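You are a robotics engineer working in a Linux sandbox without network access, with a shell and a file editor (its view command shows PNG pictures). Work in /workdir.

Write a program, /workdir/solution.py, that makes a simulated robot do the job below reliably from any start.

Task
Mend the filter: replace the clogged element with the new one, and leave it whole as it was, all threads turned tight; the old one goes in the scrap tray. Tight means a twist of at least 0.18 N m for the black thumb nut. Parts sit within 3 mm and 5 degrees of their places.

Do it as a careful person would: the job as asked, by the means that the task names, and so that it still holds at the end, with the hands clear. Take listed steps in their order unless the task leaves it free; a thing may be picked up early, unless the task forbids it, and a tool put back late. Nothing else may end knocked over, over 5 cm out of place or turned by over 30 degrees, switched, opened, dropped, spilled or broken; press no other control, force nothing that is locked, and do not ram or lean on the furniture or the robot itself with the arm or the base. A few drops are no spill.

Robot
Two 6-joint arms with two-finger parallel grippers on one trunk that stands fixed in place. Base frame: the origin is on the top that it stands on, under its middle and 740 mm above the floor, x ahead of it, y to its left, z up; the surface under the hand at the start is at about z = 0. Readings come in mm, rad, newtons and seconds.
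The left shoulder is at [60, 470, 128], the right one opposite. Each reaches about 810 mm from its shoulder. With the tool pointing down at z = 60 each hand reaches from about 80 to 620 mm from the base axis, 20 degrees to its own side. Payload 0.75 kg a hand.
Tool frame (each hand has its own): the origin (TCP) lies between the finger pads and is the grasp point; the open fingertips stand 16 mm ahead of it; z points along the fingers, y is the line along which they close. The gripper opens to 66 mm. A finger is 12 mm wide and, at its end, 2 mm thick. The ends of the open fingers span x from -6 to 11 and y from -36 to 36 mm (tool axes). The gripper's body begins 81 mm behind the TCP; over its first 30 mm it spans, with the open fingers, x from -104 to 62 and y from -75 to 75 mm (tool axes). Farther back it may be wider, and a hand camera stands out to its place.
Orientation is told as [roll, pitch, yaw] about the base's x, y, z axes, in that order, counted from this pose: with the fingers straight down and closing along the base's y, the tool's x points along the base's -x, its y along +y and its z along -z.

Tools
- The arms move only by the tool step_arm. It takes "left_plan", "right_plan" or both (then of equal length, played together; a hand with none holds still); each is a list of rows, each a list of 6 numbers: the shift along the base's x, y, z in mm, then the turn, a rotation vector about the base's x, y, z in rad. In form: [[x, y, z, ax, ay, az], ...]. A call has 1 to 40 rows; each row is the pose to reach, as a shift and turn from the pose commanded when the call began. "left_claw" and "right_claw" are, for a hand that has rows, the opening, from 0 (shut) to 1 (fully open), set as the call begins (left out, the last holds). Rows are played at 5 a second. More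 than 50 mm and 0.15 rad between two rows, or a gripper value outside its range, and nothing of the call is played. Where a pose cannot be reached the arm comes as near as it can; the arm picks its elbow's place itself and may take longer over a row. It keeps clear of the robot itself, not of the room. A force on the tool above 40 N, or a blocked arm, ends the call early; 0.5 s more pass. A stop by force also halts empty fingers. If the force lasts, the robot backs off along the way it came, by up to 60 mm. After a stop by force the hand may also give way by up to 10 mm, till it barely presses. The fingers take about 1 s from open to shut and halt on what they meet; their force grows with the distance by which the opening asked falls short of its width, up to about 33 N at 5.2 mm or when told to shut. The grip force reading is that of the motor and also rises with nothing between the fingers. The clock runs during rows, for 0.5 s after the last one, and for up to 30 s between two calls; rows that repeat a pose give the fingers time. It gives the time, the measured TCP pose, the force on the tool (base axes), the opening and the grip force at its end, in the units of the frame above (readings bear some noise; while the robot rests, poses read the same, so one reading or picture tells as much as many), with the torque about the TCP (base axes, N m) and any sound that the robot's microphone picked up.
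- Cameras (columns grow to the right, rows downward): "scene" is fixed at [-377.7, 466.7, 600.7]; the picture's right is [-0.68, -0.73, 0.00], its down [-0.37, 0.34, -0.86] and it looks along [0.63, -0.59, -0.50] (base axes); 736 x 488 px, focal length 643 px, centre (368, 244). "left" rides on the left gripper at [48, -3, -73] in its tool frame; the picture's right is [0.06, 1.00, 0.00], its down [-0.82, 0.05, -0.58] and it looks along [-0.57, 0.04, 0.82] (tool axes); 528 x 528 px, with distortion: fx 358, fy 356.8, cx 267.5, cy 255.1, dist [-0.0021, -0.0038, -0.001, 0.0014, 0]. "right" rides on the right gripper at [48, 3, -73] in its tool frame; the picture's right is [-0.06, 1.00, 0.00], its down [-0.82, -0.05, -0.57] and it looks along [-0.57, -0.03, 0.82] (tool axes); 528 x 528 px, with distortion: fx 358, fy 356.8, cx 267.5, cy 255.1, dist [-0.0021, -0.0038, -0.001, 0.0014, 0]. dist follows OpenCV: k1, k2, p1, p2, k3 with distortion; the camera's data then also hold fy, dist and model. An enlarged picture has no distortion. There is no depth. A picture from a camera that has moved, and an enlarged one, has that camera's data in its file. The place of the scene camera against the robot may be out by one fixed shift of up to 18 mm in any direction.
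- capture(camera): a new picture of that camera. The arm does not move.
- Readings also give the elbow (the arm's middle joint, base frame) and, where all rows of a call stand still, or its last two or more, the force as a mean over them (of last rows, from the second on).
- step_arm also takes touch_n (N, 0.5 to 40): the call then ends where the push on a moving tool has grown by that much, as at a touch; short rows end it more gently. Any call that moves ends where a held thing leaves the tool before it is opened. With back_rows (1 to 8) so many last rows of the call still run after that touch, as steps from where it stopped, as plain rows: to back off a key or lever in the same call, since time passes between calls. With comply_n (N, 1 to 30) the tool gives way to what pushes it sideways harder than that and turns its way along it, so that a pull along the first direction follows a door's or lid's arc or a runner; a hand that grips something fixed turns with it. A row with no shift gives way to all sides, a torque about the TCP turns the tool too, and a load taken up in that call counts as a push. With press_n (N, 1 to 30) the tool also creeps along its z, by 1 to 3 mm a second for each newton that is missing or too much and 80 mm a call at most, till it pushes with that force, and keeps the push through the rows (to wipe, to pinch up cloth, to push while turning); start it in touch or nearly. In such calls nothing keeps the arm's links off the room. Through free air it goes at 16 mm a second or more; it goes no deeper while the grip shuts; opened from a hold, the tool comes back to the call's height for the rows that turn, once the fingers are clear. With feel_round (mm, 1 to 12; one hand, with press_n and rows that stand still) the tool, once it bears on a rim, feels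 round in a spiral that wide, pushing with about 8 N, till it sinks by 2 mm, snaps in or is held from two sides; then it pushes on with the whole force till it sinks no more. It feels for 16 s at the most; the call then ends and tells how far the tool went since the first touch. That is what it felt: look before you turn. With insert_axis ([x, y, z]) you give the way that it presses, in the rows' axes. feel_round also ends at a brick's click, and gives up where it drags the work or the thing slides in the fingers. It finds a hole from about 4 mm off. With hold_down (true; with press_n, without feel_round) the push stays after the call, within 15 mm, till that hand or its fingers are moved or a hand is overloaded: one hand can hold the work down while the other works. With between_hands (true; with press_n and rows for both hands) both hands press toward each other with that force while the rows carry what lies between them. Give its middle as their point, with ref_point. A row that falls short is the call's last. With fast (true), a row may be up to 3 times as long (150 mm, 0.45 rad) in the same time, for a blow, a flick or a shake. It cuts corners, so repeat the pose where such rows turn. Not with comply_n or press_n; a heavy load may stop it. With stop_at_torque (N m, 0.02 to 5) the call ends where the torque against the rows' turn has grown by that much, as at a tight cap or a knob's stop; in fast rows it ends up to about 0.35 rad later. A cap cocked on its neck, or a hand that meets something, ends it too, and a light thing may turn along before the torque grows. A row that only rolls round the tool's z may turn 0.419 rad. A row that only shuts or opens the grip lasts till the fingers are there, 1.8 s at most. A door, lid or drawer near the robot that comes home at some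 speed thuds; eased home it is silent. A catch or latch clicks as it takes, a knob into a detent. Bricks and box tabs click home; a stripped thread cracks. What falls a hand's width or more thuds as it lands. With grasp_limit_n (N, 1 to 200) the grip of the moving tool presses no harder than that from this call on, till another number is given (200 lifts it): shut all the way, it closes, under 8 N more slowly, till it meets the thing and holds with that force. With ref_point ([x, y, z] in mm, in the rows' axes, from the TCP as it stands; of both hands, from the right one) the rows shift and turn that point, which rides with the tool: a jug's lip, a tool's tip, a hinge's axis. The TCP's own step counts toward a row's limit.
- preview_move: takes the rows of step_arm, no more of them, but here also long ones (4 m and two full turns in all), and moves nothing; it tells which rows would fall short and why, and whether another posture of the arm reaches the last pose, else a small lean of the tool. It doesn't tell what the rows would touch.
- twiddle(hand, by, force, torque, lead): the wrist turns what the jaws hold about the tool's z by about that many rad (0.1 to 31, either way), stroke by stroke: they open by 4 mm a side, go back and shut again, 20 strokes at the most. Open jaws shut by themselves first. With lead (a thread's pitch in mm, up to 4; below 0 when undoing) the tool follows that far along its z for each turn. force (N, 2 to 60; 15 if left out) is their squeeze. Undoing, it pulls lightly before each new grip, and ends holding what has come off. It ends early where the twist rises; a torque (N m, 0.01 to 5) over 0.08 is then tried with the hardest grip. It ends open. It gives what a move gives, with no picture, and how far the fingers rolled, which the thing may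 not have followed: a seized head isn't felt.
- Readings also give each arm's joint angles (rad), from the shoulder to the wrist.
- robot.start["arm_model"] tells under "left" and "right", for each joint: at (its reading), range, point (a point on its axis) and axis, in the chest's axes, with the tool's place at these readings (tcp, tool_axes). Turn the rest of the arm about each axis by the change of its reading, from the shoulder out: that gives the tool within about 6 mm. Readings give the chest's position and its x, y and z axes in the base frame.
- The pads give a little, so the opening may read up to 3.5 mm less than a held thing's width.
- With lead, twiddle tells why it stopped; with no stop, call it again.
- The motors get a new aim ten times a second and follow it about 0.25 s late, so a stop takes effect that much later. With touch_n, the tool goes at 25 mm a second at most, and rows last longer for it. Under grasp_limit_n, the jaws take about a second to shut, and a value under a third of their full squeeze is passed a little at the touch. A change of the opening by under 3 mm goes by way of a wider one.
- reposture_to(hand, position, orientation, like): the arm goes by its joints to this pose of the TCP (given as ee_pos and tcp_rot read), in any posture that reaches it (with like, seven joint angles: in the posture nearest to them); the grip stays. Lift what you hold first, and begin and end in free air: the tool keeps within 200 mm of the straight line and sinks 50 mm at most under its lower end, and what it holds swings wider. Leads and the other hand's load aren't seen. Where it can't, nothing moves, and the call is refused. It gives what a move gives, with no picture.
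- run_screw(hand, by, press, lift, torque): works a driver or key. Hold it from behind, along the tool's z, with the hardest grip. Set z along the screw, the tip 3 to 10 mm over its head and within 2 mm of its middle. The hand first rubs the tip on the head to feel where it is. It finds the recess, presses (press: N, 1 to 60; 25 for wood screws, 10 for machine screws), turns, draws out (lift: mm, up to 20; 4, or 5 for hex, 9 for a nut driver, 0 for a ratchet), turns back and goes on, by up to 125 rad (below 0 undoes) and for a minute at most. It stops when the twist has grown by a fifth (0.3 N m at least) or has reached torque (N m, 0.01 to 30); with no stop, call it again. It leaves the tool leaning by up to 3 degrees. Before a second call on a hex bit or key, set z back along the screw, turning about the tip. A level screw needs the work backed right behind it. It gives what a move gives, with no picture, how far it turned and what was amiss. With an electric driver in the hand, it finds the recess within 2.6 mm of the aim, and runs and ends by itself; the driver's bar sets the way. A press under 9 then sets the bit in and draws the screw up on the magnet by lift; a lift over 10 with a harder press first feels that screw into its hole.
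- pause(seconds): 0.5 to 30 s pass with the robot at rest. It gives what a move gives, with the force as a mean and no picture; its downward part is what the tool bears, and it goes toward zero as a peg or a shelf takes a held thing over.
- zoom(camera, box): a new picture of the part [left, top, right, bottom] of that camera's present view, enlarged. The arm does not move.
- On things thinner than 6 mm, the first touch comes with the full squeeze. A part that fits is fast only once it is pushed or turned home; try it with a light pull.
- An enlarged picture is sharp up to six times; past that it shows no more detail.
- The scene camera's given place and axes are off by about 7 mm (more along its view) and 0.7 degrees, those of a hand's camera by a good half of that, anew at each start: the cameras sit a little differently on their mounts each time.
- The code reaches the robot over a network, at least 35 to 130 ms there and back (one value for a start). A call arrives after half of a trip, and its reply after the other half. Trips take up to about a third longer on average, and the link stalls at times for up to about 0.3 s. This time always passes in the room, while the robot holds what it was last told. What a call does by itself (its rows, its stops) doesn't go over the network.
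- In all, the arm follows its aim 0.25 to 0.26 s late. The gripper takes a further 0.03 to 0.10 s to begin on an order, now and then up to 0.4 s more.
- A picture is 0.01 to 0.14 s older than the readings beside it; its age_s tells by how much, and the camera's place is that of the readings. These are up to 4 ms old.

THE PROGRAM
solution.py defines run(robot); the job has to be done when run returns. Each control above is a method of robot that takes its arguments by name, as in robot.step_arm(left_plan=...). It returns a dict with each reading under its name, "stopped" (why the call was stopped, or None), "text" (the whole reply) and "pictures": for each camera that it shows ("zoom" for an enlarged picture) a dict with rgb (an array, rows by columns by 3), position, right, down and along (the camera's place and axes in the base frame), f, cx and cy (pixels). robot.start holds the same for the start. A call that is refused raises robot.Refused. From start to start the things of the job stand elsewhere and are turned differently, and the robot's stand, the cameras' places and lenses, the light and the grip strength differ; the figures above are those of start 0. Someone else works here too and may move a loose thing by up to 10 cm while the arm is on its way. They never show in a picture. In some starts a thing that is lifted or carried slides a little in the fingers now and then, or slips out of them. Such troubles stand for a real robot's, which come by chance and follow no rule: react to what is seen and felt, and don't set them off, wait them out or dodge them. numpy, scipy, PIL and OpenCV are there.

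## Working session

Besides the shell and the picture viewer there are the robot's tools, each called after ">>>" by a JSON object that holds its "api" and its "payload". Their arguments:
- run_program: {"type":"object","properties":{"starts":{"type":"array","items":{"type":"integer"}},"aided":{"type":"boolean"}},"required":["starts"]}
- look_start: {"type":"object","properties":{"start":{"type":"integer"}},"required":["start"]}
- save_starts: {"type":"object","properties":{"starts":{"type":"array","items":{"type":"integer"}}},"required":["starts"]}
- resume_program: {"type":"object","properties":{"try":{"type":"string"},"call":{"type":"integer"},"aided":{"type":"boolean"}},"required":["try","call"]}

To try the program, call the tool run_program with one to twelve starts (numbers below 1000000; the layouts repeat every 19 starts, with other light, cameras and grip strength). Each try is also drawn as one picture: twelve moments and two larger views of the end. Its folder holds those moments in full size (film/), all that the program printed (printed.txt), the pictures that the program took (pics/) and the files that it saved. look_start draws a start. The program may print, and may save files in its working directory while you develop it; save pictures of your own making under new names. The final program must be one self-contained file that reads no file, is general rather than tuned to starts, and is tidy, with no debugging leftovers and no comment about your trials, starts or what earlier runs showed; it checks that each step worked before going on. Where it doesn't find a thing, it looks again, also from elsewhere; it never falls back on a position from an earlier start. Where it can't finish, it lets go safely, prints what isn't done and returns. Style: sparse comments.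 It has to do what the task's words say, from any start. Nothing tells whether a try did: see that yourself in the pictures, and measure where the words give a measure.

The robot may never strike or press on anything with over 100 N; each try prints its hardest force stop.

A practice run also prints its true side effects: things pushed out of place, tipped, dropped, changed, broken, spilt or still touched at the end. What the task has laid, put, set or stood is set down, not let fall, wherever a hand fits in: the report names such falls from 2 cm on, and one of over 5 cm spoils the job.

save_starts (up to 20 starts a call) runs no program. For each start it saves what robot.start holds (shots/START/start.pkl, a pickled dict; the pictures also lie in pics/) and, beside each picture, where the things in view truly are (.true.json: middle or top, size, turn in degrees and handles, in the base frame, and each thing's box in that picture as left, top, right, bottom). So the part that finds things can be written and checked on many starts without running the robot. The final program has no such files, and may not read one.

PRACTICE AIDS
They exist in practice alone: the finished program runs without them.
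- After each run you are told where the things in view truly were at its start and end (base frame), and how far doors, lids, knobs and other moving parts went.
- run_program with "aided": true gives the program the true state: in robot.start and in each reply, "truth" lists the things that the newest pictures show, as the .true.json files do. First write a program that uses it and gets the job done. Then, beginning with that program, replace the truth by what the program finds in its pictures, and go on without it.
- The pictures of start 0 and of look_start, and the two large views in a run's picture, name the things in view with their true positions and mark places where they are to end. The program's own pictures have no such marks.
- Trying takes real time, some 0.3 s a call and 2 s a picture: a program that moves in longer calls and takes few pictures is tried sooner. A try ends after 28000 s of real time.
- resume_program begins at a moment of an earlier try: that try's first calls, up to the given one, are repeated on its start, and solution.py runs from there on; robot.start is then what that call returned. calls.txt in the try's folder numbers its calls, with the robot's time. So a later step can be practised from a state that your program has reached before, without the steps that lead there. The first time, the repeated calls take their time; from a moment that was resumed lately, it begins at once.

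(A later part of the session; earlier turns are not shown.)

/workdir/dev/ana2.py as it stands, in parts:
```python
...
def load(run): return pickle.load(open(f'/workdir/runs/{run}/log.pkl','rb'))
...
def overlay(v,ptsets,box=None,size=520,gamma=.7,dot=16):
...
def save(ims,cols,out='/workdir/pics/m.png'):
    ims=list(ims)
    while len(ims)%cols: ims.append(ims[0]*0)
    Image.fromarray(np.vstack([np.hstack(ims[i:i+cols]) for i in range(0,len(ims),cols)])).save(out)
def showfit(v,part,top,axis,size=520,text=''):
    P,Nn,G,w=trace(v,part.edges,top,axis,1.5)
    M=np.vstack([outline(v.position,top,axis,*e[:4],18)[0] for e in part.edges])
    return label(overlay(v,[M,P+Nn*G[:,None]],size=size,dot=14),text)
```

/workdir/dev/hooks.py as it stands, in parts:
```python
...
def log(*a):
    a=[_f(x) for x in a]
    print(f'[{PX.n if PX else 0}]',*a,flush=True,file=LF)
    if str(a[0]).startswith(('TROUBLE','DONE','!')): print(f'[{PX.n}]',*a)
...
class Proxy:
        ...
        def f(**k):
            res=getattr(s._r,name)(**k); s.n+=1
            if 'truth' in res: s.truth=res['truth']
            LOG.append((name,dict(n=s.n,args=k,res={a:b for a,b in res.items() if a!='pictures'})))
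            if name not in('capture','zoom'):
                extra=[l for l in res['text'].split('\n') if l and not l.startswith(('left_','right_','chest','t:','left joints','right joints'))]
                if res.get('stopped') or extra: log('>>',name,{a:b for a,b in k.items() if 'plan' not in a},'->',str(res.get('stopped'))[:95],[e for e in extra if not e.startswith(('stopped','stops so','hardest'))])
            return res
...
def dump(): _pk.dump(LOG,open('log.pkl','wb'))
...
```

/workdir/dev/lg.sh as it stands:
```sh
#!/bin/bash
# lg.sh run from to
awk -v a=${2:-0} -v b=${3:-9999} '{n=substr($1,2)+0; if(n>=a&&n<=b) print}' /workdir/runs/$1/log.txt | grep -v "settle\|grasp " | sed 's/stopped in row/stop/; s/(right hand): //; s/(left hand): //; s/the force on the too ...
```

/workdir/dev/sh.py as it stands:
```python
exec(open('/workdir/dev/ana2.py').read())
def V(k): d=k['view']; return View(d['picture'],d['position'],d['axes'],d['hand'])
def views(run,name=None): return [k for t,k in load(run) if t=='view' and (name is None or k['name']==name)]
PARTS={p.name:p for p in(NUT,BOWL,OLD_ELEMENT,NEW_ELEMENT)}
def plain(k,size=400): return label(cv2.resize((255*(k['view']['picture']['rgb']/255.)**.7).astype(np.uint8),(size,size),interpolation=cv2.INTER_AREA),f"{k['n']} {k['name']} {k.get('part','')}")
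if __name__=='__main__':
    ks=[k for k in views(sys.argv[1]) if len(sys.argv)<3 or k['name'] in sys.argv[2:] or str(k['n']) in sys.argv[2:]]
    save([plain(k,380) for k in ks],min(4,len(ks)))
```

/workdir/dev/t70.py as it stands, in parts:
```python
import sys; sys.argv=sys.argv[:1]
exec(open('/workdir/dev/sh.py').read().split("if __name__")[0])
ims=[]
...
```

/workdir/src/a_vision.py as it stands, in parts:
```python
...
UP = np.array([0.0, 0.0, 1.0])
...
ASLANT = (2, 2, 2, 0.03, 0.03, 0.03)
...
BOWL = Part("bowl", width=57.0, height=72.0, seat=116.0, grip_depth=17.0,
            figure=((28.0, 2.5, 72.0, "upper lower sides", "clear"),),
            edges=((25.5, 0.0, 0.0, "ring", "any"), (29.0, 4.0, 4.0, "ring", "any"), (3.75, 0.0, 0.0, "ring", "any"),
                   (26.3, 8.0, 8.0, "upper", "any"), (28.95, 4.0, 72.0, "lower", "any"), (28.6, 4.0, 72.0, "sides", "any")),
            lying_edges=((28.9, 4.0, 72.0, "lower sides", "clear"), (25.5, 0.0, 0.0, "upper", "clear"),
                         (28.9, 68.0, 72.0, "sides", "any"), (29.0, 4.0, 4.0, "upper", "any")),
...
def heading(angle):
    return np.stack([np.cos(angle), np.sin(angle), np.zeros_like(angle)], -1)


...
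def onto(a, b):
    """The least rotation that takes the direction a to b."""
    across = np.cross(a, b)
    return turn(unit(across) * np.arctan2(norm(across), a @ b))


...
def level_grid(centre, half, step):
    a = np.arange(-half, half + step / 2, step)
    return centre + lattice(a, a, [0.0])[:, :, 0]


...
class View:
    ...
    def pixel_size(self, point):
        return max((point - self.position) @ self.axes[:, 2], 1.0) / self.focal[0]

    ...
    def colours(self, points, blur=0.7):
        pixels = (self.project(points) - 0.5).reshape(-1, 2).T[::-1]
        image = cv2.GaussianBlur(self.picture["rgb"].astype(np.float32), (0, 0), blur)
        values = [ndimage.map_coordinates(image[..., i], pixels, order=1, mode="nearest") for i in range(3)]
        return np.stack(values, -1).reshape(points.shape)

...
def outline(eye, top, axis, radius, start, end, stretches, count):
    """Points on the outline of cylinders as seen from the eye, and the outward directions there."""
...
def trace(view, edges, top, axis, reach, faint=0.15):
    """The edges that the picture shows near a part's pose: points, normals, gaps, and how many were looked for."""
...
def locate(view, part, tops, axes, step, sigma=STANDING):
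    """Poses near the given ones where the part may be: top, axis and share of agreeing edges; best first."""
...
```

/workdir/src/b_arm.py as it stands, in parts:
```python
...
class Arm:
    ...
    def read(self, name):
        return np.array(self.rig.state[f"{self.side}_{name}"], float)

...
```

>>> {"api": "run_program", "payload": {"starts": [212,213,214,215,216,217,218,3019,4120,5221,6322,7423]}}

```text
start 212: the program ran to its end; ended at 552 s after 285 calls; force stops 0; side effects: none; picture: runs/046_start212/film.png
truly, at the start (base frame, mm): element middle [267.0, -247.0, 28.0], turned 132.0 degrees; clear filter bowl middle [255.0, -110.0, 80.0], turned -90.0 degrees; black thumb nut middle [255.0, -110.0, 126.0], turned -90.0 degrees; clogged element middle [255.0, -110.0, 79.0], turned -90.0 degrees; scrap tray top [173.0, 78.0, 4.0], turned -73.0 degrees; medium yellow-capped cup middle [433.0, 525.0, 84.0], turned 95.0 degrees; small yellow-capped cup middle [461.0, 460.0, 79.0], turned 169.0 degrees; large blue-capped cup middle [457.0, 590.0, 88.0], turned -50.0 degrees; large yellow-capped cup middle [429.0, 660.0, 88.0], turned -53.0 degrees; medium yellow-capped cup middle [459.0, 725.0, 84.0], turned 58.0 degrees; filter leaflet middle [542.0, -168.0, 133.0], turned -83.0 degrees
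truly, at the end (base frame, mm): element middle [255.0, -111.0, 79.0], turned 132.0 degrees; clear filter bowl middle [255.0, -111.0, 80.0], turned -90.0 degrees; black thumb nut middle [255.0, -110.0, 125.0], turned 69.0 degrees; clogged element middle [174.0, 70.0, 32.0], turned -105.0 degrees; scrap tray top [174.0, 74.0, 4.0], turned -73.0 degrees; small yellow-capped cup middle [461.0, 460.0, 79.0], turned 169.0 degrees; medium yellow-capped cup middle [433.0, 525.0, 84.0], turned 95.0 degrees; large blue-capped cup middle [457.0, 590.0, 88.0], turned -50.0 degrees; filter leaflet middle [542.0, -168.0, 133.0], turned -83.0 degrees; scrap tray middle [174.0, 74.0, 18.0], turned -73.0 degrees
The filter is mended.

start 213: the program ran to its end; ended at 586 s after 295 calls; force stops 0; side effects: none; picture: runs/046_start213/film.png
truly, at the start (base frame, mm): element middle [78.0, -103.0, 28.0], turned 148.0 degrees; clear filter bowl middle [155.0, -10.0, 80.0], turned -90.0 degrees; black thumb nut middle [155.0, -10.0, 126.0], turned -90.0 degrees; clogged element middle [155.0, -10.0, 79.0], turned -90.0 degrees; scrap tray top [223.0, 170.0, 4.0], turned -81.0 degrees; filter leaflet middle [374.0, -148.0, 133.0], turned -91.0 degrees; scrap tray middle [223.0, 170.0, 18.0], turned -81.0 degrees
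truly, at the end (base frame, mm): element middle [155.0, -11.0, 79.0], turned -77.0 degrees; clear filter bowl middle [155.0, -11.0, 80.0], turned -90.0 degrees; black thumb nut middle [155.0, -10.0, 125.0], turned 103.0 degrees; clogged element middle [225.0, 169.0, 32.0], turned -75.0 degrees; scrap tray top [223.0, 169.0, 4.0], turned -81.0 degrees; filter leaflet middle [374.0, -148.0, 133.0], turned -91.0 degrees; scrap tray middle [223.0, 169.0, 18.0], turned -81.0 degrees
The filter is mended.

start 214: the program ran to its end; ended at 544 s after 290 calls; force stops 0; side effects: none; picture: runs/046_start214/film.png
truly, at the start (base frame, mm): element middle [150.0, -251.0, 28.0], turned -115.0 degrees; clear filter bowl middle [155.0, -110.0, 80.0], turned -90.0 degrees; black thumb nut middle [155.0, -110.0, 126.0], turned -90.0 degrees; clogged element middle [155.0, -110.0, 79.0], turned -90.0 degrees; scrap tray top [295.0, 54.0, 4.0], turned -119.0 degrees; small yellow-capped cup middle [361.0, 460.0, 79.0], turned 169.0 degrees; medium yellow-capped cup middle [333.0, 525.0, 84.0], turned 95.0 degrees; large blue-capped cup middle [357.0, 590.0, 88.0], turned -50.0 degrees; large yellow-capped cup middle [329.0, 660.0, 88.0], turned -53.0 degrees; filter leaflet middle [469.0, -272.0, 133.0], turned -89.0 degrees
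truly, at the end (base frame, mm): element middle [154.0, -111.0, 79.0], turned -115.0 degrees; clear filter bowl middle [155.0, -111.0, 80.0], turned -90.0 degrees; black thumb nut middle [155.0, -110.0, 125.0], turned 93.0 degrees; clogged element middle [293.0, 48.0, 32.0], turned -76.0 degrees; scrap tray top [297.0, 50.0, 4.0], turned -119.0 degrees; medium yellow-capped cup middle [333.0, 525.0, 84.0], turned 95.0 degrees; filter leaflet middle [469.0, -272.0, 133.0], turned -89.0 degrees; large blue-capped cup middle [357.0, 590.0, 88.0], turned -50.0 degrees; large yellow-capped cup middle [329.0, 660.0, 88.0], turned -53.0 degrees; scrap tray middle [297.0, 50.0, 18.0], turned -119.0 degrees
The filter is mended.

start 215: the program ran to its end; ended at 574 s after 304 calls; force stops 0; side effects: none; picture: runs/046_start215/film.png
truly, at the start (base frame, mm): element middle [70.0, -129.0, 28.0], turned -120.0 degrees; clear filter bowl middle [105.0, -10.0, 80.0], turned -90.0 degrees; black thumb nut middle [105.0, -10.0, 126.0], turned -90.0 degrees; clogged element middle [105.0, -10.0, 79.0], turned -90.0 degrees; filter leaflet middle [458.0, -15.0, 133.0], turned -98.0 degrees; scrap tray middle [137.0, 131.0, 18.0], turned -107.0 degrees
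truly, at the end (base frame, mm): element middle [104.0, -11.0, 79.0], turned 15.0 degrees; clear filter bowl middle [105.0, -10.0, 80.0], turned -91.0 degrees; black thumb nut middle [105.0, -10.0, 125.0], turned 123.0 degrees; clogged element middle [137.0, 129.0, 32.0], turned -165.0 degrees; small yellow-capped cup middle [311.0, 560.0, 79.0], turned 169.0 degrees; medium yellow-capped cup middle [283.0, 625.0, 84.0], turned 95.0 degrees; scrap tray middle [138.0, 130.0, 18.0], turned -107.0 degrees; large blue-capped cup middle [307.0, 690.0, 88.0], turned -50.0 degrees; filter leaflet middle [458.0, -15.0, 133.0], turned -98.0 degrees
The filter is mended.

start 216: the program ran to its end; ended at 481 s after 255 calls; force stops 0; side effects: none; picture: runs/046_start216/film.png
truly, at the start (base frame, mm): element middle [129.0, -159.0, 28.0], turned 80.0 degrees; clear filter bowl middle [155.0, -60.0, 80.0], turned -90.0 degrees; black thumb nut middle [155.0, -60.0, 126.0], turned -90.0 degrees; clogged element middle [155.0, -60.0, 79.0], turned -90.0 degrees; scrap tray top [116.0, 133.0, 4.0], turned -90.0 degrees; filter leaflet middle [469.0, -97.0, 133.0], turned -106.0 degrees; scrap tray middle [116.0, 133.0, 18.0], turned -90.0 degrees
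truly, at the end (base frame, mm): element middle [129.0, -159.0, 28.0], turned 80.0 degrees; clear filter bowl middle [199.0, -244.0, 36.0], turned -90.0 degrees; black thumb nut middle [260.0, -155.0, 10.0], turned -113.0 degrees; clogged element middle [118.0, 132.0, 32.0], turned -90.0 degrees; scrap tray top [116.0, 130.0, 4.0], turned -90.0 degrees; small yellow-capped cup middle [361.0, 510.0, 79.0], turned 169.0 degrees; filter leaflet middle [469.0, -97.0, 133.0], turned -106.0 degrees; scrap tray middle [116.0, 130.0, 18.0], turned -90.0 degrees
[178] ! trouble the fingers did not get round the new element
Looking again: the fingers did not get round the new element.
[190] ! trouble the fingers did not get round the new element
Looking again: the fingers did not get round the new element.
[202] ! trouble the fingers did not get round the new element
Looking again: the fingers did not get round the new element.
[213] ! trouble the fingers did not get round the new element
Looking again: the fingers did not get round the new element.
[225] ! trouble the fingers did not get round the new element
Looking again: the fingers did not get round the new element.
[237] ! trouble the fingers did not get round the new element
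Looking again: the fingers did not get round the new element.
[250] ! trouble the fingers did not get round the new element
Looking again: the fingers did not get round the new element.
[255] TROUBLE fit the new element
Not done: fit the new element; fit the bowl; turn the thumb nut tight.

start 217: the program ran to its end; ended at 611 s after 326 calls; force stops 0; side effects: none; picture: runs/046_start217/film.png
truly, at the start (base frame, mm): element middle [230.0, -185.0, 28.0], turned -32.0 degrees; clear filter bowl middle [205.0, -10.0, 80.0], turned -90.0 degrees; black thumb nut middle [205.0, -10.0, 126.0], turned -90.0 degrees; clogged element middle [205.0, -10.0, 79.0], turned -90.0 degrees; scrap tray top [274.0, 211.0, 4.0], turned -77.0 degrees; filter leaflet middle [493.0, 46.0, 133.0], turned -90.0 degrees; scrap tray middle [274.0, 211.0, 18.0], turned -77.0 degrees
truly, at the end (base frame, mm): element middle [205.0, -10.0, 79.0], turned 15.0 degrees; clear filter bowl middle [205.0, -10.0, 80.0], turned -91.0 degrees; black thumb nut middle [205.0, -10.0, 125.0], turned 94.0 degrees; clogged element middle [274.0, 212.0, 32.0], turned -90.0 degrees; scrap tray top [275.0, 211.0, 4.0], turned -77.0 degrees; scrap tray middle [275.0, 211.0, 18.0], turned -77.0 degrees; small yellow-capped cup middle [411.0, 560.0, 79.0], turned 169.0 degrees; medium yellow-capped cup middle [383.0, 625.0, 84.0], turned 95.0 degrees; filter leaflet middle [493.0, 46.0, 133.0], turned -90.0 degrees; large blue-capped cup middle [407.0, 690.0, 88.0], turned -50.0 degrees
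[163] ! trouble the new element is no longer in its place
Looking again: the new element is no longer in its place.
The filter is mended.

start 218: the program ran to its end; ended at 579 s after 293 calls; force stops 0; side effects: none; picture: runs/046_start218/film.png
truly, at the start (base frame, mm): element middle [252.0, -15.0, 28.0], turned 169.0 degrees; clear filter bowl middle [205.0, -110.0, 80.0], turned -90.0 degrees; black thumb nut middle [205.0, -110.0, 126.0], turned -90.0 degrees; clogged element middle [205.0, -110.0, 79.0], turned -90.0 degrees; scrap tray top [190.0, 107.0, 4.0], turned -83.0 degrees; filter leaflet middle [447.0, -78.0, 133.0], turned -82.0 degrees; scrap tray middle [190.0, 107.0, 18.0], turned -83.0 degrees
truly, at the end (base frame, mm): element middle [205.0, -111.0, 79.0], turned 79.0 degrees; clear filter bowl middle [205.0, -111.0, 80.0], turned -90.0 degrees; black thumb nut middle [205.0, -110.0, 125.0], turned 82.0 degrees; clogged element middle [199.0, 108.0, 32.0], turned -89.0 degrees; scrap tray top [191.0, 104.0, 4.0], turned -83.0 degrees; scrap tray middle [191.0, 104.0, 18.0], turned -83.0 degrees; filter leaflet middle [447.0, -78.0, 133.0], turned -82.0 degrees
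[112] ! slid bowl [0.9 -0.4 7.0] [1.4 -0.5]
The filter is mended.

start 3019: the program ran to its end; ended at 562 s after 300 calls; force stops 0; side effects: none; picture: runs/046_start3019/film.png
truly, at the start (base frame, mm): element middle [169.0, -256.0, 28.0], turned 32.0 degrees; clear filter bowl middle [205.0, -10.0, 80.0], turned -90.0 degrees; black thumb nut middle [205.0, -10.0, 126.0], turned -90.0 degrees; clogged element middle [205.0, -10.0, 79.0], turned -90.0 degrees; scrap tray top [103.0, 213.0, 4.0], turned -87.0 degrees; filter leaflet middle [492.0, 58.0, 133.0], turned -97.0 degrees; scrap tray middle [103.0, 213.0, 18.0], turned -87.0 degrees
truly, at the end (base frame, mm): element middle [206.0, -10.0, 79.0], turned 33.0 degrees; clear filter bowl middle [205.0, -10.0, 80.0], turned -106.0 degrees; black thumb nut middle [205.0, -10.0, 125.0], turned 34.0 degrees; clogged element middle [110.0, 211.0, 32.0], turned -105.0 degrees; scrap tray top [103.0, 213.0, 4.0], turned -87.0 degrees; scrap tray middle [103.0, 213.0, 18.0], turned -87.0 degrees; filter leaflet middle [492.0, 58.0, 133.0], turned -97.0 degrees
The filter is mended.

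start 4120: the program ran to its end; ended at 580 s after 301 calls; force stops 0; side effects: none; picture: runs/046_start4120/film.png
truly, at the start (base frame, mm): element middle [316.0, -290.0, 28.0], turned -47.0 degrees; clear filter bowl middle [255.0, -10.0, 80.0], turned -90.0 degrees; black thumb nut middle [255.0, -10.0, 126.0], turned -90.0 degrees; clogged element middle [255.0, -10.0, 79.0], turned -90.0 degrees; scrap tray top [274.0, 223.0, 4.0], turned -121.0 degrees; filter leaflet middle [505.0, 67.0, 133.0], turned -88.0 degrees; scrap tray middle [274.0, 223.0, 18.0], turned -121.0 degrees
truly, at the end (base frame, mm): element middle [255.0, -9.0, 79.0], turned -47.0 degrees; clear filter bowl middle [255.0, -10.0, 80.0], turned -91.0 degrees; black thumb nut middle [255.0, -10.0, 125.0], turned 107.0 degrees; clogged element middle [278.0, 226.0, 32.0], turned -104.0 degrees; scrap tray top [274.0, 223.0, 4.0], turned -121.0 degrees; scrap tray middle [274.0, 223.0, 18.0], turned -121.0 degrees; filter leaflet middle [505.0, 67.0, 133.0], turned -88.0 degrees
The filter is mended.

start 5221: the program ran to its end; ended at 607 s after 305 calls; force stops 0; side effects: none; picture: runs/046_start5221/film.png
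truly, at the start (base frame, mm): element middle [163.0, -119.0, 28.0], turned -72.0 degrees; clear filter bowl middle [255.0, -60.0, 80.0], turned -90.0 degrees; black thumb nut middle [255.0, -60.0, 126.0], turned -90.0 degrees; clogged element middle [255.0, -60.0, 79.0], turned -90.0 degrees; scrap tray top [230.0, 159.0, 4.0], turned -78.0 degrees; scrap tray middle [230.0, 159.0, 18.0], turned -78.0 degrees; filter leaflet middle [551.0, -98.0, 133.0], turned -72.0 degrees
truly, at the end (base frame, mm): element middle [255.0, -61.0, 79.0], turned 60.0 degrees; clear filter bowl middle [255.0, -61.0, 80.0], turned -89.0 degrees; black thumb nut middle [255.0, -60.0, 125.0], turned 93.0 degrees; clogged element middle [231.0, 158.0, 32.0], turned -105.0 degrees; scrap tray top [231.0, 157.0, 4.0], turned -78.0 degrees; scrap tray middle [231.0, 157.0, 18.0], turned -78.0 degrees; filter leaflet middle [551.0, -98.0, 133.0], turned -72.0 degrees
[176] ! slid new element [0.9 -0.4 6.8] [1.2 -0.3]
[240] ! slid thumb nut [0.3 -0.3 3.5] [-2.2 -0.2]
The filter is mended.

start 6322: the program ran to its end; ended at 554 s after 301 calls; force stops 0; side effects: none; picture: runs/046_start6322/film.png
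truly, at the start (base frame, mm): element middle [176.0, -206.0, 28.0], turned 66.0 degrees; clear filter bowl middle [155.0, -10.0, 80.0], turned -90.0 degrees; black thumb nut middle [155.0, -10.0, 126.0], turned -90.0 degrees; clogged element middle [155.0, -10.0, 79.0], turned -90.0 degrees; scrap tray top [100.0, 205.0, 4.0], turned -106.0 degrees; filter leaflet middle [448.0, -87.0, 133.0], turned -71.0 degrees; scrap tray middle [100.0, 205.0, 18.0], turned -106.0 degrees
truly, at the end (base frame, mm): element middle [156.0, -9.0, 79.0], turned 65.0 degrees; clear filter bowl middle [154.0, -10.0, 80.0], turned -90.0 degrees; black thumb nut middle [155.0, -10.0, 125.0], turned 132.0 degrees; clogged element middle [100.0, 203.0, 32.0], turned -105.0 degrees; scrap tray top [100.0, 205.0, 4.0], turned -106.0 degrees; scrap tray middle [100.0, 205.0, 18.0], turned -106.0 degrees; filter leaflet middle [448.0, -87.0, 133.0], turned -71.0 degrees
The filter is mended.

start 7423: the program ran to its end; ended at 574 s after 315 calls; force stops 0; side effects: none; picture: runs/046_start7423/film.png
truly, at the start (base frame, mm): element middle [224.0, -284.0, 28.0], turned -67.0 degrees; clear filter bowl middle [205.0, -60.0, 80.0], turned -90.0 degrees; black thumb nut middle [205.0, -60.0, 126.0], turned -90.0 degrees; clogged element middle [205.0, -60.0, 79.0], turned -90.0 degrees; scrap tray top [222.0, 146.0, 4.0], turned -85.0 degrees; filter leaflet middle [476.0, -199.0, 133.0], turned -89.0 degrees; scrap tray middle [222.0, 146.0, 18.0], turned -85.0 degrees
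truly, at the end (base frame, mm): element middle [205.0, -61.0, 79.0], turned -67.0 degrees; clear filter bowl middle [205.0, -61.0, 80.0], turned -90.0 degrees; black thumb nut middle [205.0, -60.0, 125.0], turned 101.0 degrees; clogged element middle [227.0, 138.0, 32.0], turned -60.0 degrees; scrap tray top [224.0, 144.0, 4.0], turned -85.0 degrees; small yellow-capped cup middle [411.0, 510.0, 79.0], turned 169.0 degrees; filter leaflet middle [476.0, -199.0, 133.0], turned -89.0 degrees; medium yellow-capped cup middle [383.0, 575.0, 84.0], turned 95.0 degrees; scrap tray middle [224.0, 144.0, 18.0], turned -85.0 degrees; large blue-capped cup middle [407.0, 640.0, 88.0], turned -50.0 degrees; large yellow-capped cup middle [379.0, 710.0, 88.0], turned -53.0 degrees
[197] ! trouble the bowl is no longer in its place
Looking again: the bowl is no longer in its place.
[202] ! searching bowl 
The filter is mended.
```

```bash
cd /workdir; dev/lg.sh 046_start216 164 215 | cut -c1-190; python3 dev/sh.py 046_start216 pinpoint; grep -n "pinpoint" runs/046_start216/log.txt | cut -c1-100
```

```text
[166] spy clogged element [120.2 146.0 52.5] 0.90 0.90 84.00 
[166] spy clogged element [60.7 185.6 49.7] 0.63 0.45 0.00 
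[167] tray [120.0 145.0 28.0] 0.81 0.81 
[168] === stage put the clogged element in the scrap tray
[170] spy new element [126.0 -149.7 59.9] 0.90 0.83 21.00 
[170] rotation [91.3 11.5] 4.00
[173] pinpoint new element [127.8 -149.3 58.6] 0.91 
[177] pinpoint new element 
[178] ! trouble the fingers did not get round the new element
[183] spy new element [126.0 -149.5 60.0] 0.89 0.84 21.00 
[183] spy new element [127.9 -149.2 56.6] 0.58 0.52 21.00 
[183] rotation [91.3 11.5] 4.00
[186] pinpoint new element [127.7 -149.3 58.8] 0.92 
[189] pinpoint new element 
[190] ! trouble the fingers did not get round the new element
[195] spy new element [126.1 -149.8 60.3] 0.88 0.82 21.00 
[195] rotation [91.3 11.5] 4.00
[198] pinpoint new element [127.9 -149.2 59.1] 0.92 
[201] pinpoint new element 
[202] ! trouble the fingers did not get round the new element
[207] spy new element [126.0 -149.4 60.2] 0.89 0.83 21.00 
[207] rotation [91.3 11.5] 4.00
[210] pinpoint new element [127.9 -149.4 58.6] 0.91 
[212] pinpoint new element 
[213] ! trouble the fingers did not get round the new element
15:[27]    pinpoint thumb nut [0.8 0.1 133.0] 0.79 
72:[98]    pinpoint bowl [0.1 -0.1 115.4] 0.75 
74:[100]    pinpoint bowl [0.2 -0.1 115.7] 0.70 
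78:[104]    pinpoint bowl [0.1 0.2 116.4] 0.75 
99:[131]    pinpoint clogged element [-0.2 0.5 107.6] 0.88 
101:[134]    pinpoint clogged element [-1.5 -1.8 109.4] 0.81 
109:[142]    pinpoint clogged element [-1.5 -0.7 109.5] 0.87 
130:[173]    pinpoint new element [127.8 -149.3 58.6] 0.91 
134:[177]    pinpoint new element  
139:[186]    pinpoint new element [127.7 -149.3 58.8] 0.92 
142:[189]    pinpoint new element  
146:[198]    pinpoint new element [127.9 -149.2 59.1] 0.92 
149:[201]    pinpoint new element  
153:[210]    pinpoint new element [127.9 -149.4 58.6] 0.91 
155:[212]    pinpoint new element  
159:[221]    pinpoint new element [127.9 -149.1 58.6] 0.92 
162:[224]    pinpoint new element  
166:[233]    pinpoint new element [127.7 -149.2 58.7] 0.91 
169:[236]    pinpoint new element  
173:[245]    pinpoint new element [127.7 -149.3 59.1] 0.91 
177:[249]    pinpoint new element  
```

View /workdir/pics/m.png

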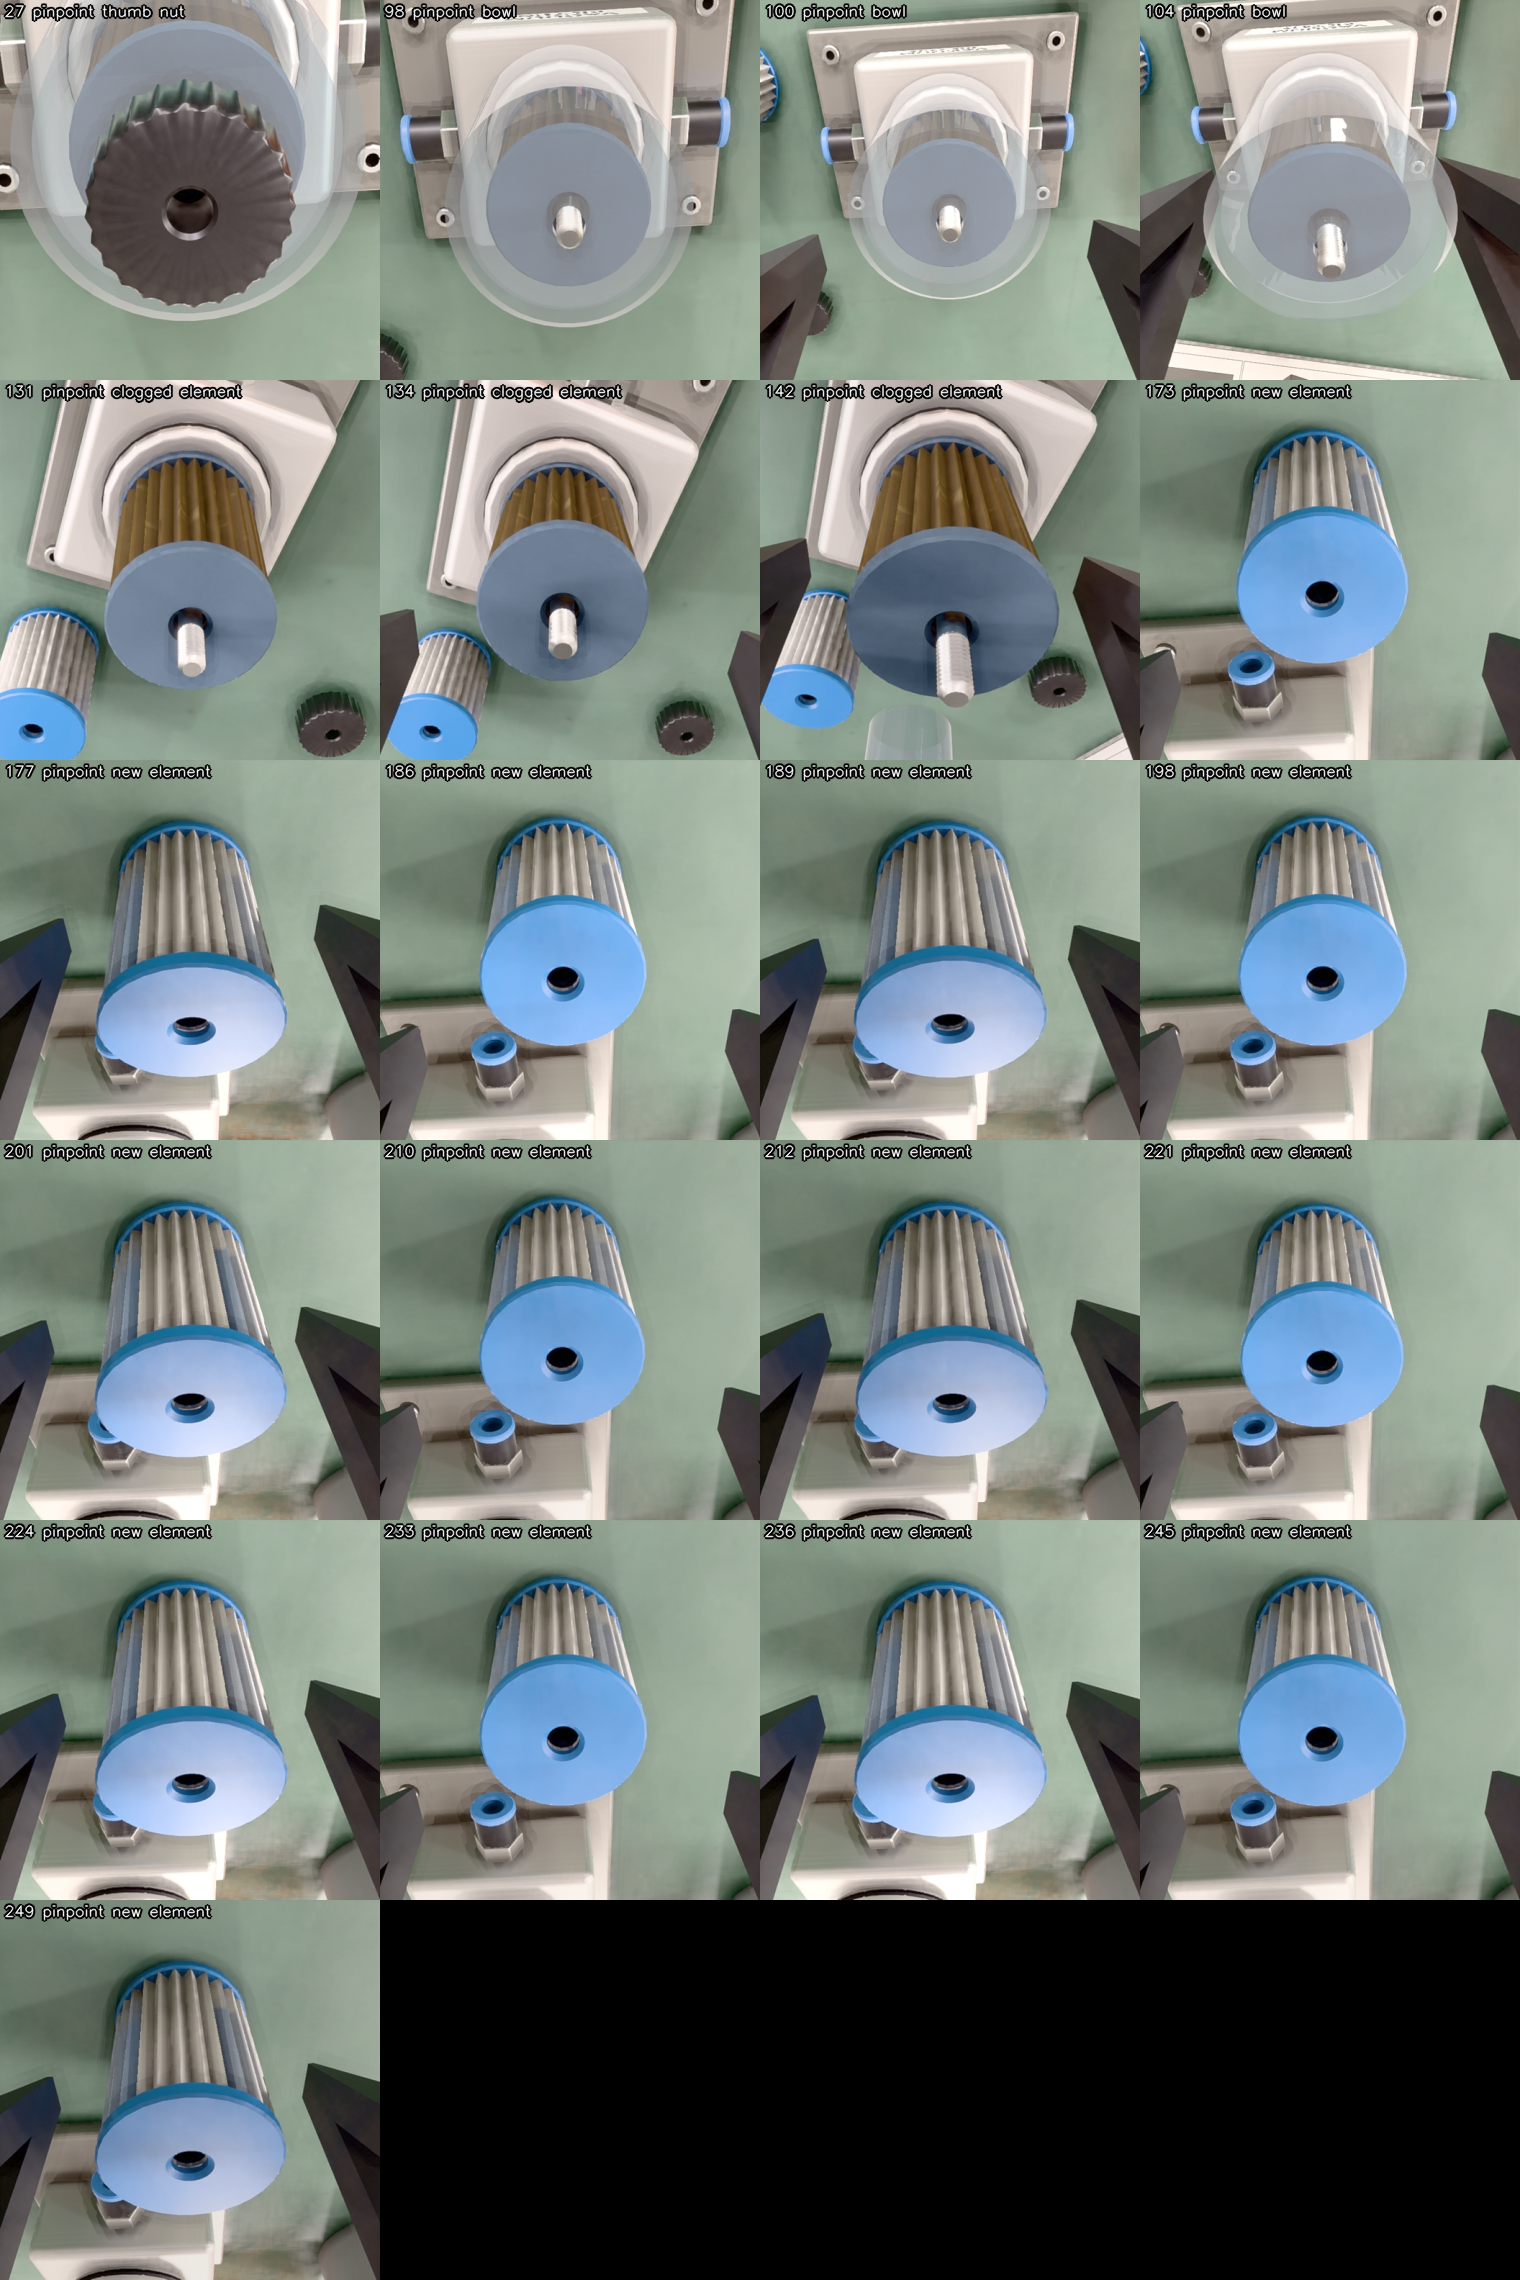

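```bash
cd /workdir; cat > dev/t71.py <<'E'
import sys,glob,os; args=sys.argv[1:]; sys.argv=sys.argv[:1]
exec(open('/workdir/dev/sh.py').read().split("if __name__")[0])
rows=[]
for run in sorted(os.path.basename(d) for a in args for d in glob.glob(f'/workdir/runs/{a}*')):
    try: ks=views(run)
    except Exception as e: print(run,e); continue
    for k in ks:
        if 'element' not in k.get('part',''): continue
        v,part=V(k),replace(PARTS[k['part']],bright_caps=None)
        if k['name']=='pinpoint': f=locate(v,part,level_grid(k['top'],8,1.0)[...,None,:]+UP*np.arange(-6,7,2)[:,None],UP,1.0)
        elif k['name']=='load': f=locate(v,part,level_grid(k['top'],4,1.0)[...,None,:]+UP*np.arange(-10,4,2)[:,None],k['axis'],1.0,ASLANT)
        else: continue
        if not f or f[0][2]<.6: continue
        top,axis,share=f[0]
        red,_,blue=np.median(v.colours(top+13*heading(np.arange(7))@onto(UP,axis).T),0)
        pts,_=outline(v.position,top-axis*np.arange(15,46,10)[:,None],axis[None].repeat(4,0),18.5,0,0,'lower',9)
        c=np.median(v.colours(pts).reshape(-1,3),0)
        rows.append((run,k['n'],k['name'],k['part'],share,blue-red,(c[0]-c[2])/(c.mean()+15),*c))
pickle.dump(rows,open('/tmp/t71.pkl','wb'))
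for p in('new element','clogged element'):
  for nm in('pinpoint','load'):
    R=[r for r in rows if r[3]==p and r[2]==nm]; a=np.array([r[4:7] for r in R])
    print(p,nm,len(R),'share',np.percentile(a[:,0],[0,5,50]),'cap',np.percentile(a[:,1],[0,2,10,50,90,98,100]).round(),'pleat',np.percentile(a[:,2],[0,2,50,98,100]))
print([(r[0],r[1],round(float(r[5]))) for r in rows if r[3]=='new element' and r[5]<95])
E
time python3 dev/t71.py 028 037 046
```

```text
new element pinpoint 113 share [0.82 0.83 0.92] cap [ 68.  69. 128. 153. 177. 183. 189.] pleat [-0.15 -0.12  0.03  0.19  0.23]
new element load 36 share [0.92 0.93 0.96] cap [ 97. 106. 124. 142. 161. 167. 170.] pleat [-0.06 -0.05  0.06  0.18  0.23]
clogged element pinpoint 102 share [0.79 0.81 0.87] cap [23. 31. 34. 42. 50. 53. 57.] pleat [0.45 0.47 0.62 1.   1.05]
clogged element load 38 share [0.91 0.93 0.96] cap [30. 31. 32. 38. 47. 53. 59.] pleat [0.48 0.48 0.65 1.12 1.13]
[('046_start216', 177, 68), ('046_start216', 189, 72), ('046_start216', 201, 80), ('046_start216', 212, 68), ('046_start216', 224, 71), ('046_start216', 236, 79), ('046_start216', 249, 69)]
real	1m18.825s
user	1m16.204s
sys	0m1.184s
```

```bash
cd /workdir; cat dev/stat.py; python3 dev/stat.py 028 037 046
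```

```text
import glob,re,collections,sys,numpy as np
S=collections.defaultdict(list)
for f in sorted(sum((glob.glob(f'/workdir/runs/{p}*/log.txt') for p in sys.argv[1:]),[])):
    for l in open(f):
        m=re.match(r'\[(\d+)\]\s+(pinpoint|load) (thumb nut|bowl|new element|clogged element) (.*)',l)
        if m:
            r=re.search(r'\] (\d\.\d\d)',m[4])
            S[m[2],m[3]].append((float(r[1]) if r else 0,f.split('/')[3].replace('_start','/')+':'+m[1]))
for k,v in S.items():
    v.sort(); print(k,len(v),np.percentile([x[0] for x in v],[10,50]).round(2),' '.join(f'{a}@{b}' for a,b in v[:14] if a<.7))
('pinpoint', 'thumb nut') 136 [0.76 0.8 ] 0@037/205:225
('load', 'thumb nut') 69 [0.8  0.83] 
('pinpoint', 'bowl') 233 [0.68 0.77] 0@037/203:185 0@046/7423:197 0.42@028/121:240 0.42@028/121:290 0.43@028/121:190 0.43@028/121:215 0.43@028/121:265 0.44@028/121:140 0.44@028/121:165 0.48@028/120:109 0.49@028/120:120 0.49@028/120:145 0.5@028/120:155 0.55@028/120:128
('load', 'bowl') 78 [0.76 0.82] 0.69@028/64:203
('pinpoint', 'clogged element') 102 [0.81 0.87] 
('load', 'clogged element') 38 [0.93 0.96] 
('pinpoint', 'new element') 115 [0.82 0.91] 0@037/201:163 0@046/216:177 0@046/216:189 0@046/216:201 0@046/216:212 0@046/216:224 0@046/216:236 0@046/216:249 0@046/217:163
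('load', 'new element') 36 [0.95 0.96] 
```

```bash
cd /workdir; cat > dev/t72.py <<'E'
import sys,glob,os,re,collections; args=sys.argv[1:]; sys.argv=sys.argv[:1]
exec(open('/workdir/dev/sh.py').read().split("if __name__")[0])
S=collections.defaultdict(list)
for run in sorted(os.path.basename(d) for a in args for d in glob.glob(f'/workdir/runs/{a}*')):
    looks={k['n']:k for t,k in load(run) if t=='look'}; seen=set()
    for l in open(f'/workdir/runs/{run}/log.txt'):
        m=re.match(r'\[(\d+)\]\s+spy (.*?) \[(.*?)\] (\S+) (\S+)',l)
        if m and (m[1],m[2]) not in seen:
            seen.add((m[1],m[2])); v=V(looks[int(m[1])]); top=np.array(m[3].split(),float)
            r,g,b=np.median(v.colours(top+13*heading(np.arange(7))),0)
            S[m[2]].append((float(m[4]),float(m[5]),b-r,run[:3]+'/'+run[9:]+':'+m[1]))
        m=re.match(r'\[(\d+)\]\s+(pinpoint bowl|mark \w+ \w+) \[(.*?)\] (\S+)',l)
        if m: S[m[2]].append((float(m[4]),0,0,run[:3]+'/'+run[9:]+':'+m[1]))
        m=re.match(r'\[(\d+)\]\s+(mount \w+) \[(.*?)\] (\S+)',l)
        if m: S['mount'].append((float(m[4]),0,0,run[:3]+'/'+run[9:]+':'+m[1]))
for k,v in S.items():
    a=np.array([x[:3] for x in v]); print(k,len(v),'share',np.percentile(a[:,0],[0,5,50]),'score',np.percentile(a[:,1],[0,5,50]),'cap',np.percentile(a[:,2],[0,5,50,95,100]).round())
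    print('    ',' '.join(f'{x[0]}/{x[1]}@{x[3]}' for x in sorted(v)[:7]))
E
python3 dev/t72.py 037 046; grep -h "  screws\|binds\|missed\|felt" runs/037*/log.txt runs/046*/log.txt | cut -c1-90
```

```text
mount 51 share [0.5  0.64 0.96] score [0. 0. 0.] cap [0. 0. 0. 0. 0.]
     0.5/0@046/215:3 0.5/0@046/215:5 0.64/0@046/215:10 0.64/0@046/215:8 0.69/0@046/216:3 0.7/0@046/216:5 0.75/0@046/212:3
mark thumb nut 48 share [0.63 0.67 0.72] score [0. 0. 0.] cap [0. 0. 0. 0. 0.]
     0.63/0@037/204:10 0.67/0@037/200:10 0.67/0@037/203:12 0.67/0@037/206:12 0.67/0@037/210:10 0.67/0@046/214:10 0.68/0@037/201:10
new element 56 share [0.75 0.78 0.88] score [0.5  0.7  0.83] cap [119. 123. 149. 175. 185.]
     0.75/0.69@037/207:14 0.75/0.74@037/210:14 0.77/0.71@037/208:14 0.78/0.74@037/203:18 0.79/0.7@046/4120:155 0.8/0.5@046/213:14 0.81/0.75@037/206:18
thumb nut 48 share [0.78 0.79 0.85] score [0.56 0.66 0.76] cap [-16. -13.  -6.   7.   8.]
     0.78/0.56@037/202:228 0.79/0.57@037/202:95 0.79/0.7@046/217:232 0.8/0.68@046/4120:225 0.8/0.69@037/205:96 0.8/0.72@046/213:94 0.81/0.71@037/203:222
pinpoint bowl 141 share [0.61 0.69 0.78] score [0. 0. 0.] cap [0. 0. 0. 0. 0.]
     0.61/0@046/212:93 0.63/0@046/213:99 0.63/0@046/217:99 0.68/0@046/215:107 0.68/0@046/6322:95 0.69/0@037/202:226 0.69/0@037/204:109
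bowl 50 share [0.67 0.71 0.81] score [0.51 0.54 0.71] cap [-2.  3. 11. 24. 26.]
     0.67/0.64@037/200:117 0.71/0.54@046/4120:189 0.71/0.57@037/202:194 0.71/0.58@037/203:182 0.71/0.6@046/7423:208 0.72/0.51@046/4120:115 0.72/0.65@046/217:118
mark clogged element 48 share [0.76 0.79 0.86] score [0. 0. 0.] cap [0. 0. 0. 0. 0.]
     0.76/0@046/215:125 0.78/0@046/215:127 0.79/0@037/204:133 0.8/0@037/209:123 0.81/0@037/207:125 0.81/0@046/213:120 0.82/0@037/200:122
clogged element 24 share [0.85 0.86 0.89] score [0.85 0.86 0.89] cap [33. 39. 45. 53. 55.]
     0.85/0.85@046/6322:152 0.86/0.86@046/215:161 0.86/0.86@046/3019:161 0.86/0.86@046/7423:156 0.87/0.87@046/5221:155 0.87/0.87@046/4120:151 0.88/0.88@046/214:161
[215]    felt 0.9 [1.1 -1.0 100.1] tilt [-0.3 -0.2] q5 1.26 F [1.4 3.3 0.7] -0.13 -0.02 -0
[219]    felt 0.2 [4.6 2.5 98.4] tilt [-0.2 1.2] q5 1.33 F [1.0 3.8 -0.3] -0.25 0.12 -0.02
[202]    felt 2.8 [0.8 -2.3 91.9] tilt [-0.1 1.1] q5 1.13 F [-0.4 -1.5 -1.1] 0.05 -0.06 0.
[242]    felt 0.3 [1.5 -2.1 99.5] tilt [-0.1 0.8] q5 1.12 F [1.7 3.2 0.6] -0.18 -0.03 0.04
[191]    felt 4.1 [1.8 -1.5 93.5] tilt [0.7 2.3] q5 1.22 F [1.0 1.7 -1.8] -0.13 -0.03 -0.0
[217]    felt 0.5 [2.8 0.1 99.9] tilt [0.5 0.1] q5 1.23 F [-0.7 -2.3 -1.9] 0.11 -0.11 0.03
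[221]    felt -0.6 [2.9 -0.1 98.1] tilt [1.2 0.9] q5 1.36 F [0.1 1.5 -0.8] 0.12 0.04 0.01 
[10]    screws 0
[220]    felt -2.5 [0.9 -1.4 95.7] tilt [1.0 0.5] q5 1.27 F [-0.4 0.5 -0.7] 0.02 -0.08 0.0
[179]    felt 4.9 [2.1 -1.6 95.1] tilt [0.8 0.8] q5 1.14 F [-0.8 0.0 -0.8] 0.01 0.02 0.02 
[216]    felt -1.6 [0.9 -1.7 96.8] tilt [1.2 0.2] q5 1.16 F [2.0 5.6 1.4] -0.07 0.07 -0.01
```

```bash
cd /workdir; cat > dev/t73.py <<'E'
import sys; sys.argv=sys.argv[:1]
exec(open('/workdir/dev/sh.py').read().split("if __name__")[0])
ims=[]
for run,n in(('046_start212',93),('046_start213',99),('046_start217',99)):
    k=[k for k in views(run,'pinpoint') if k['n']==n][0]; v=V(k)
    f=locate(v,BOWL,level_grid(k['top'],4,1.0)[...,None,:]+UP*np.arange(-6,13,2)[:,None],UP,1.0); print([(t-k['top'],np.degrees(a[:2]),round(s,2)) for t,a,s in f[:3]])
    top,axis,_=f[0]; fine=.12+.3*v.pixel_size(top)
    for e in BOWL.edges:
        _,_,g,w=trace(v,[e],top,axis,8*fine,.25); print('   ',e,w,len(g),np.sum(abs(g)<2*fine+.1),round(fine,2))
    ims.append(showfit(v,BOWL,top,axis,500))
for run,ns in(('046_start215',(3,8)),('046_start216',(3,))):
  for k in [k for t,k in load(run) if t=='mount' and k['n'] in ns]:
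    v=V(k); y=k['opening']/2; pts=[]
    for side in ([1, -1, 1], [1, 1, 1]):
        for a, b, count in (([7.95, y, 16], [-0.35, y, 16], 10), ([-1.6, y, 14.5], [-5.35, y, -8], 16),([13.35, y + 5.3, -2], [9.35, y + 0.55, 14.5], 16)): pts.append(np.linspace(a,b,count)*side)
    print(k['mount']); ims.append(overlay(v,[np.vstack(pts)-k['mount']],box=(264,264,264),size=500))
save(ims,3)
E
python3 dev/t73.py; grep -h mount runs/046_start21[56]/log.txt
```

```text
[(array([ 4.04, -0.32, -6.23]), array([-1.12,  0.42]), np.float64(0.61)), (array([-0.23,  0.36,  0.05]), array([-0.01, -0.03]), np.float64(0.61)), (array([-0.23,  0.36,  0.08]), array([-0.01, -0.04]), np.float64(0.6))]
    (25.5, 0.0, 0.0, 'ring', 'any') 36 36 17 0.18
    (29.0, 4.0, 4.0, 'ring', 'any') 36 36 19 0.18
    (3.75, 0.0, 0.0, 'ring', 'any') 36 33 24 0.18
    (26.3, 8.0, 8.0, 'upper', 'any') 36 34 14 0.18
    (28.95, 4.0, 72.0, 'lower', 'any') 36 36 31 0.18
    (28.6, 4.0, 72.0, 'sides', 'any') 36 36 27 0.18
[(array([0.25, 0.69, 1.33]), array([ 0.02, -0.76]), np.float64(0.65)), (array([0.3 , 0.62, 0.86]), array([ 0.05, -0.1 ]), np.float64(0.63)), (array([0.3 , 0.62, 0.88]), array([ 0.06, -0.13]), np.float64(0.63))]
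    (25.5, 0.0, 0.0, 'ring', 'any') 36 36 22 0.18
    (29.0, 4.0, 4.0, 'ring', 'any') 36 36 33 0.18
    (3.75, 0.0, 0.0, 'ring', 'any') 36 36 13 0.18
    (26.3, 8.0, 8.0, 'upper', 'any') 36 36 16 0.18
    (28.95, 4.0, 72.0, 'lower', 'any') 36 36 27 0.18
    (28.6, 4.0, 72.0, 'sides', 'any') 36 36 30 0.18
[(array([-0.25,  0.14,  0.54]), array([-0.45, -0.29]), np.float64(0.63)), (array([ 4.37,  0.1 , -6.12]), array([-1.05,  0.17]), np.float64(0.59)), (array([0.02, 0.43, 1.31]), array([-0.15,  0.03]), np.float64(0.57))]
    (25.5, 0.0, 0.0, 'ring', 'any') 36 36 25 0.18
    (29.0, 4.0, 4.0, 'ring', 'any') 36 36 28 0.18
    (3.75, 0.0, 0.0, 'ring', 'any') 36 36 13 0.18
    (26.3, 8.0, 8.0, 'upper', 'any') 36 35 16 0.18
    (28.95, 4.0, 72.0, 'lower', 'any') 36 36 29 0.18
    (28.6, 4.0, 72.0, 'sides', 'any') 36 36 26 0.18
[ 8.3   0.89 -0.16]
[ 5.7  2.  -4.4]
[-0.64 -4.33  2.4 ]
[3] mount left [8.3 0.9 -0.2] 0.50
[5] mount left [8.3 0.5 -0.8] 0.50
[8] mount right [5.7 2.0 -4.4] 0.64
[10] mount right [5.4 2.2 -4.3] 0.64
[292] >> step_arm {'stop_at_torque': 0.12} -> stopped in row 11 (right hand): the torque grew by the amount asked; the commanded pose is now  
[3] mount left [-0.6 -4.3 2.4] 0.69
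[5] mount left [-0.6 -4.5 2.0] 0.70
[8] mount right [4.0 -3.3 -0.7] 0.99
```

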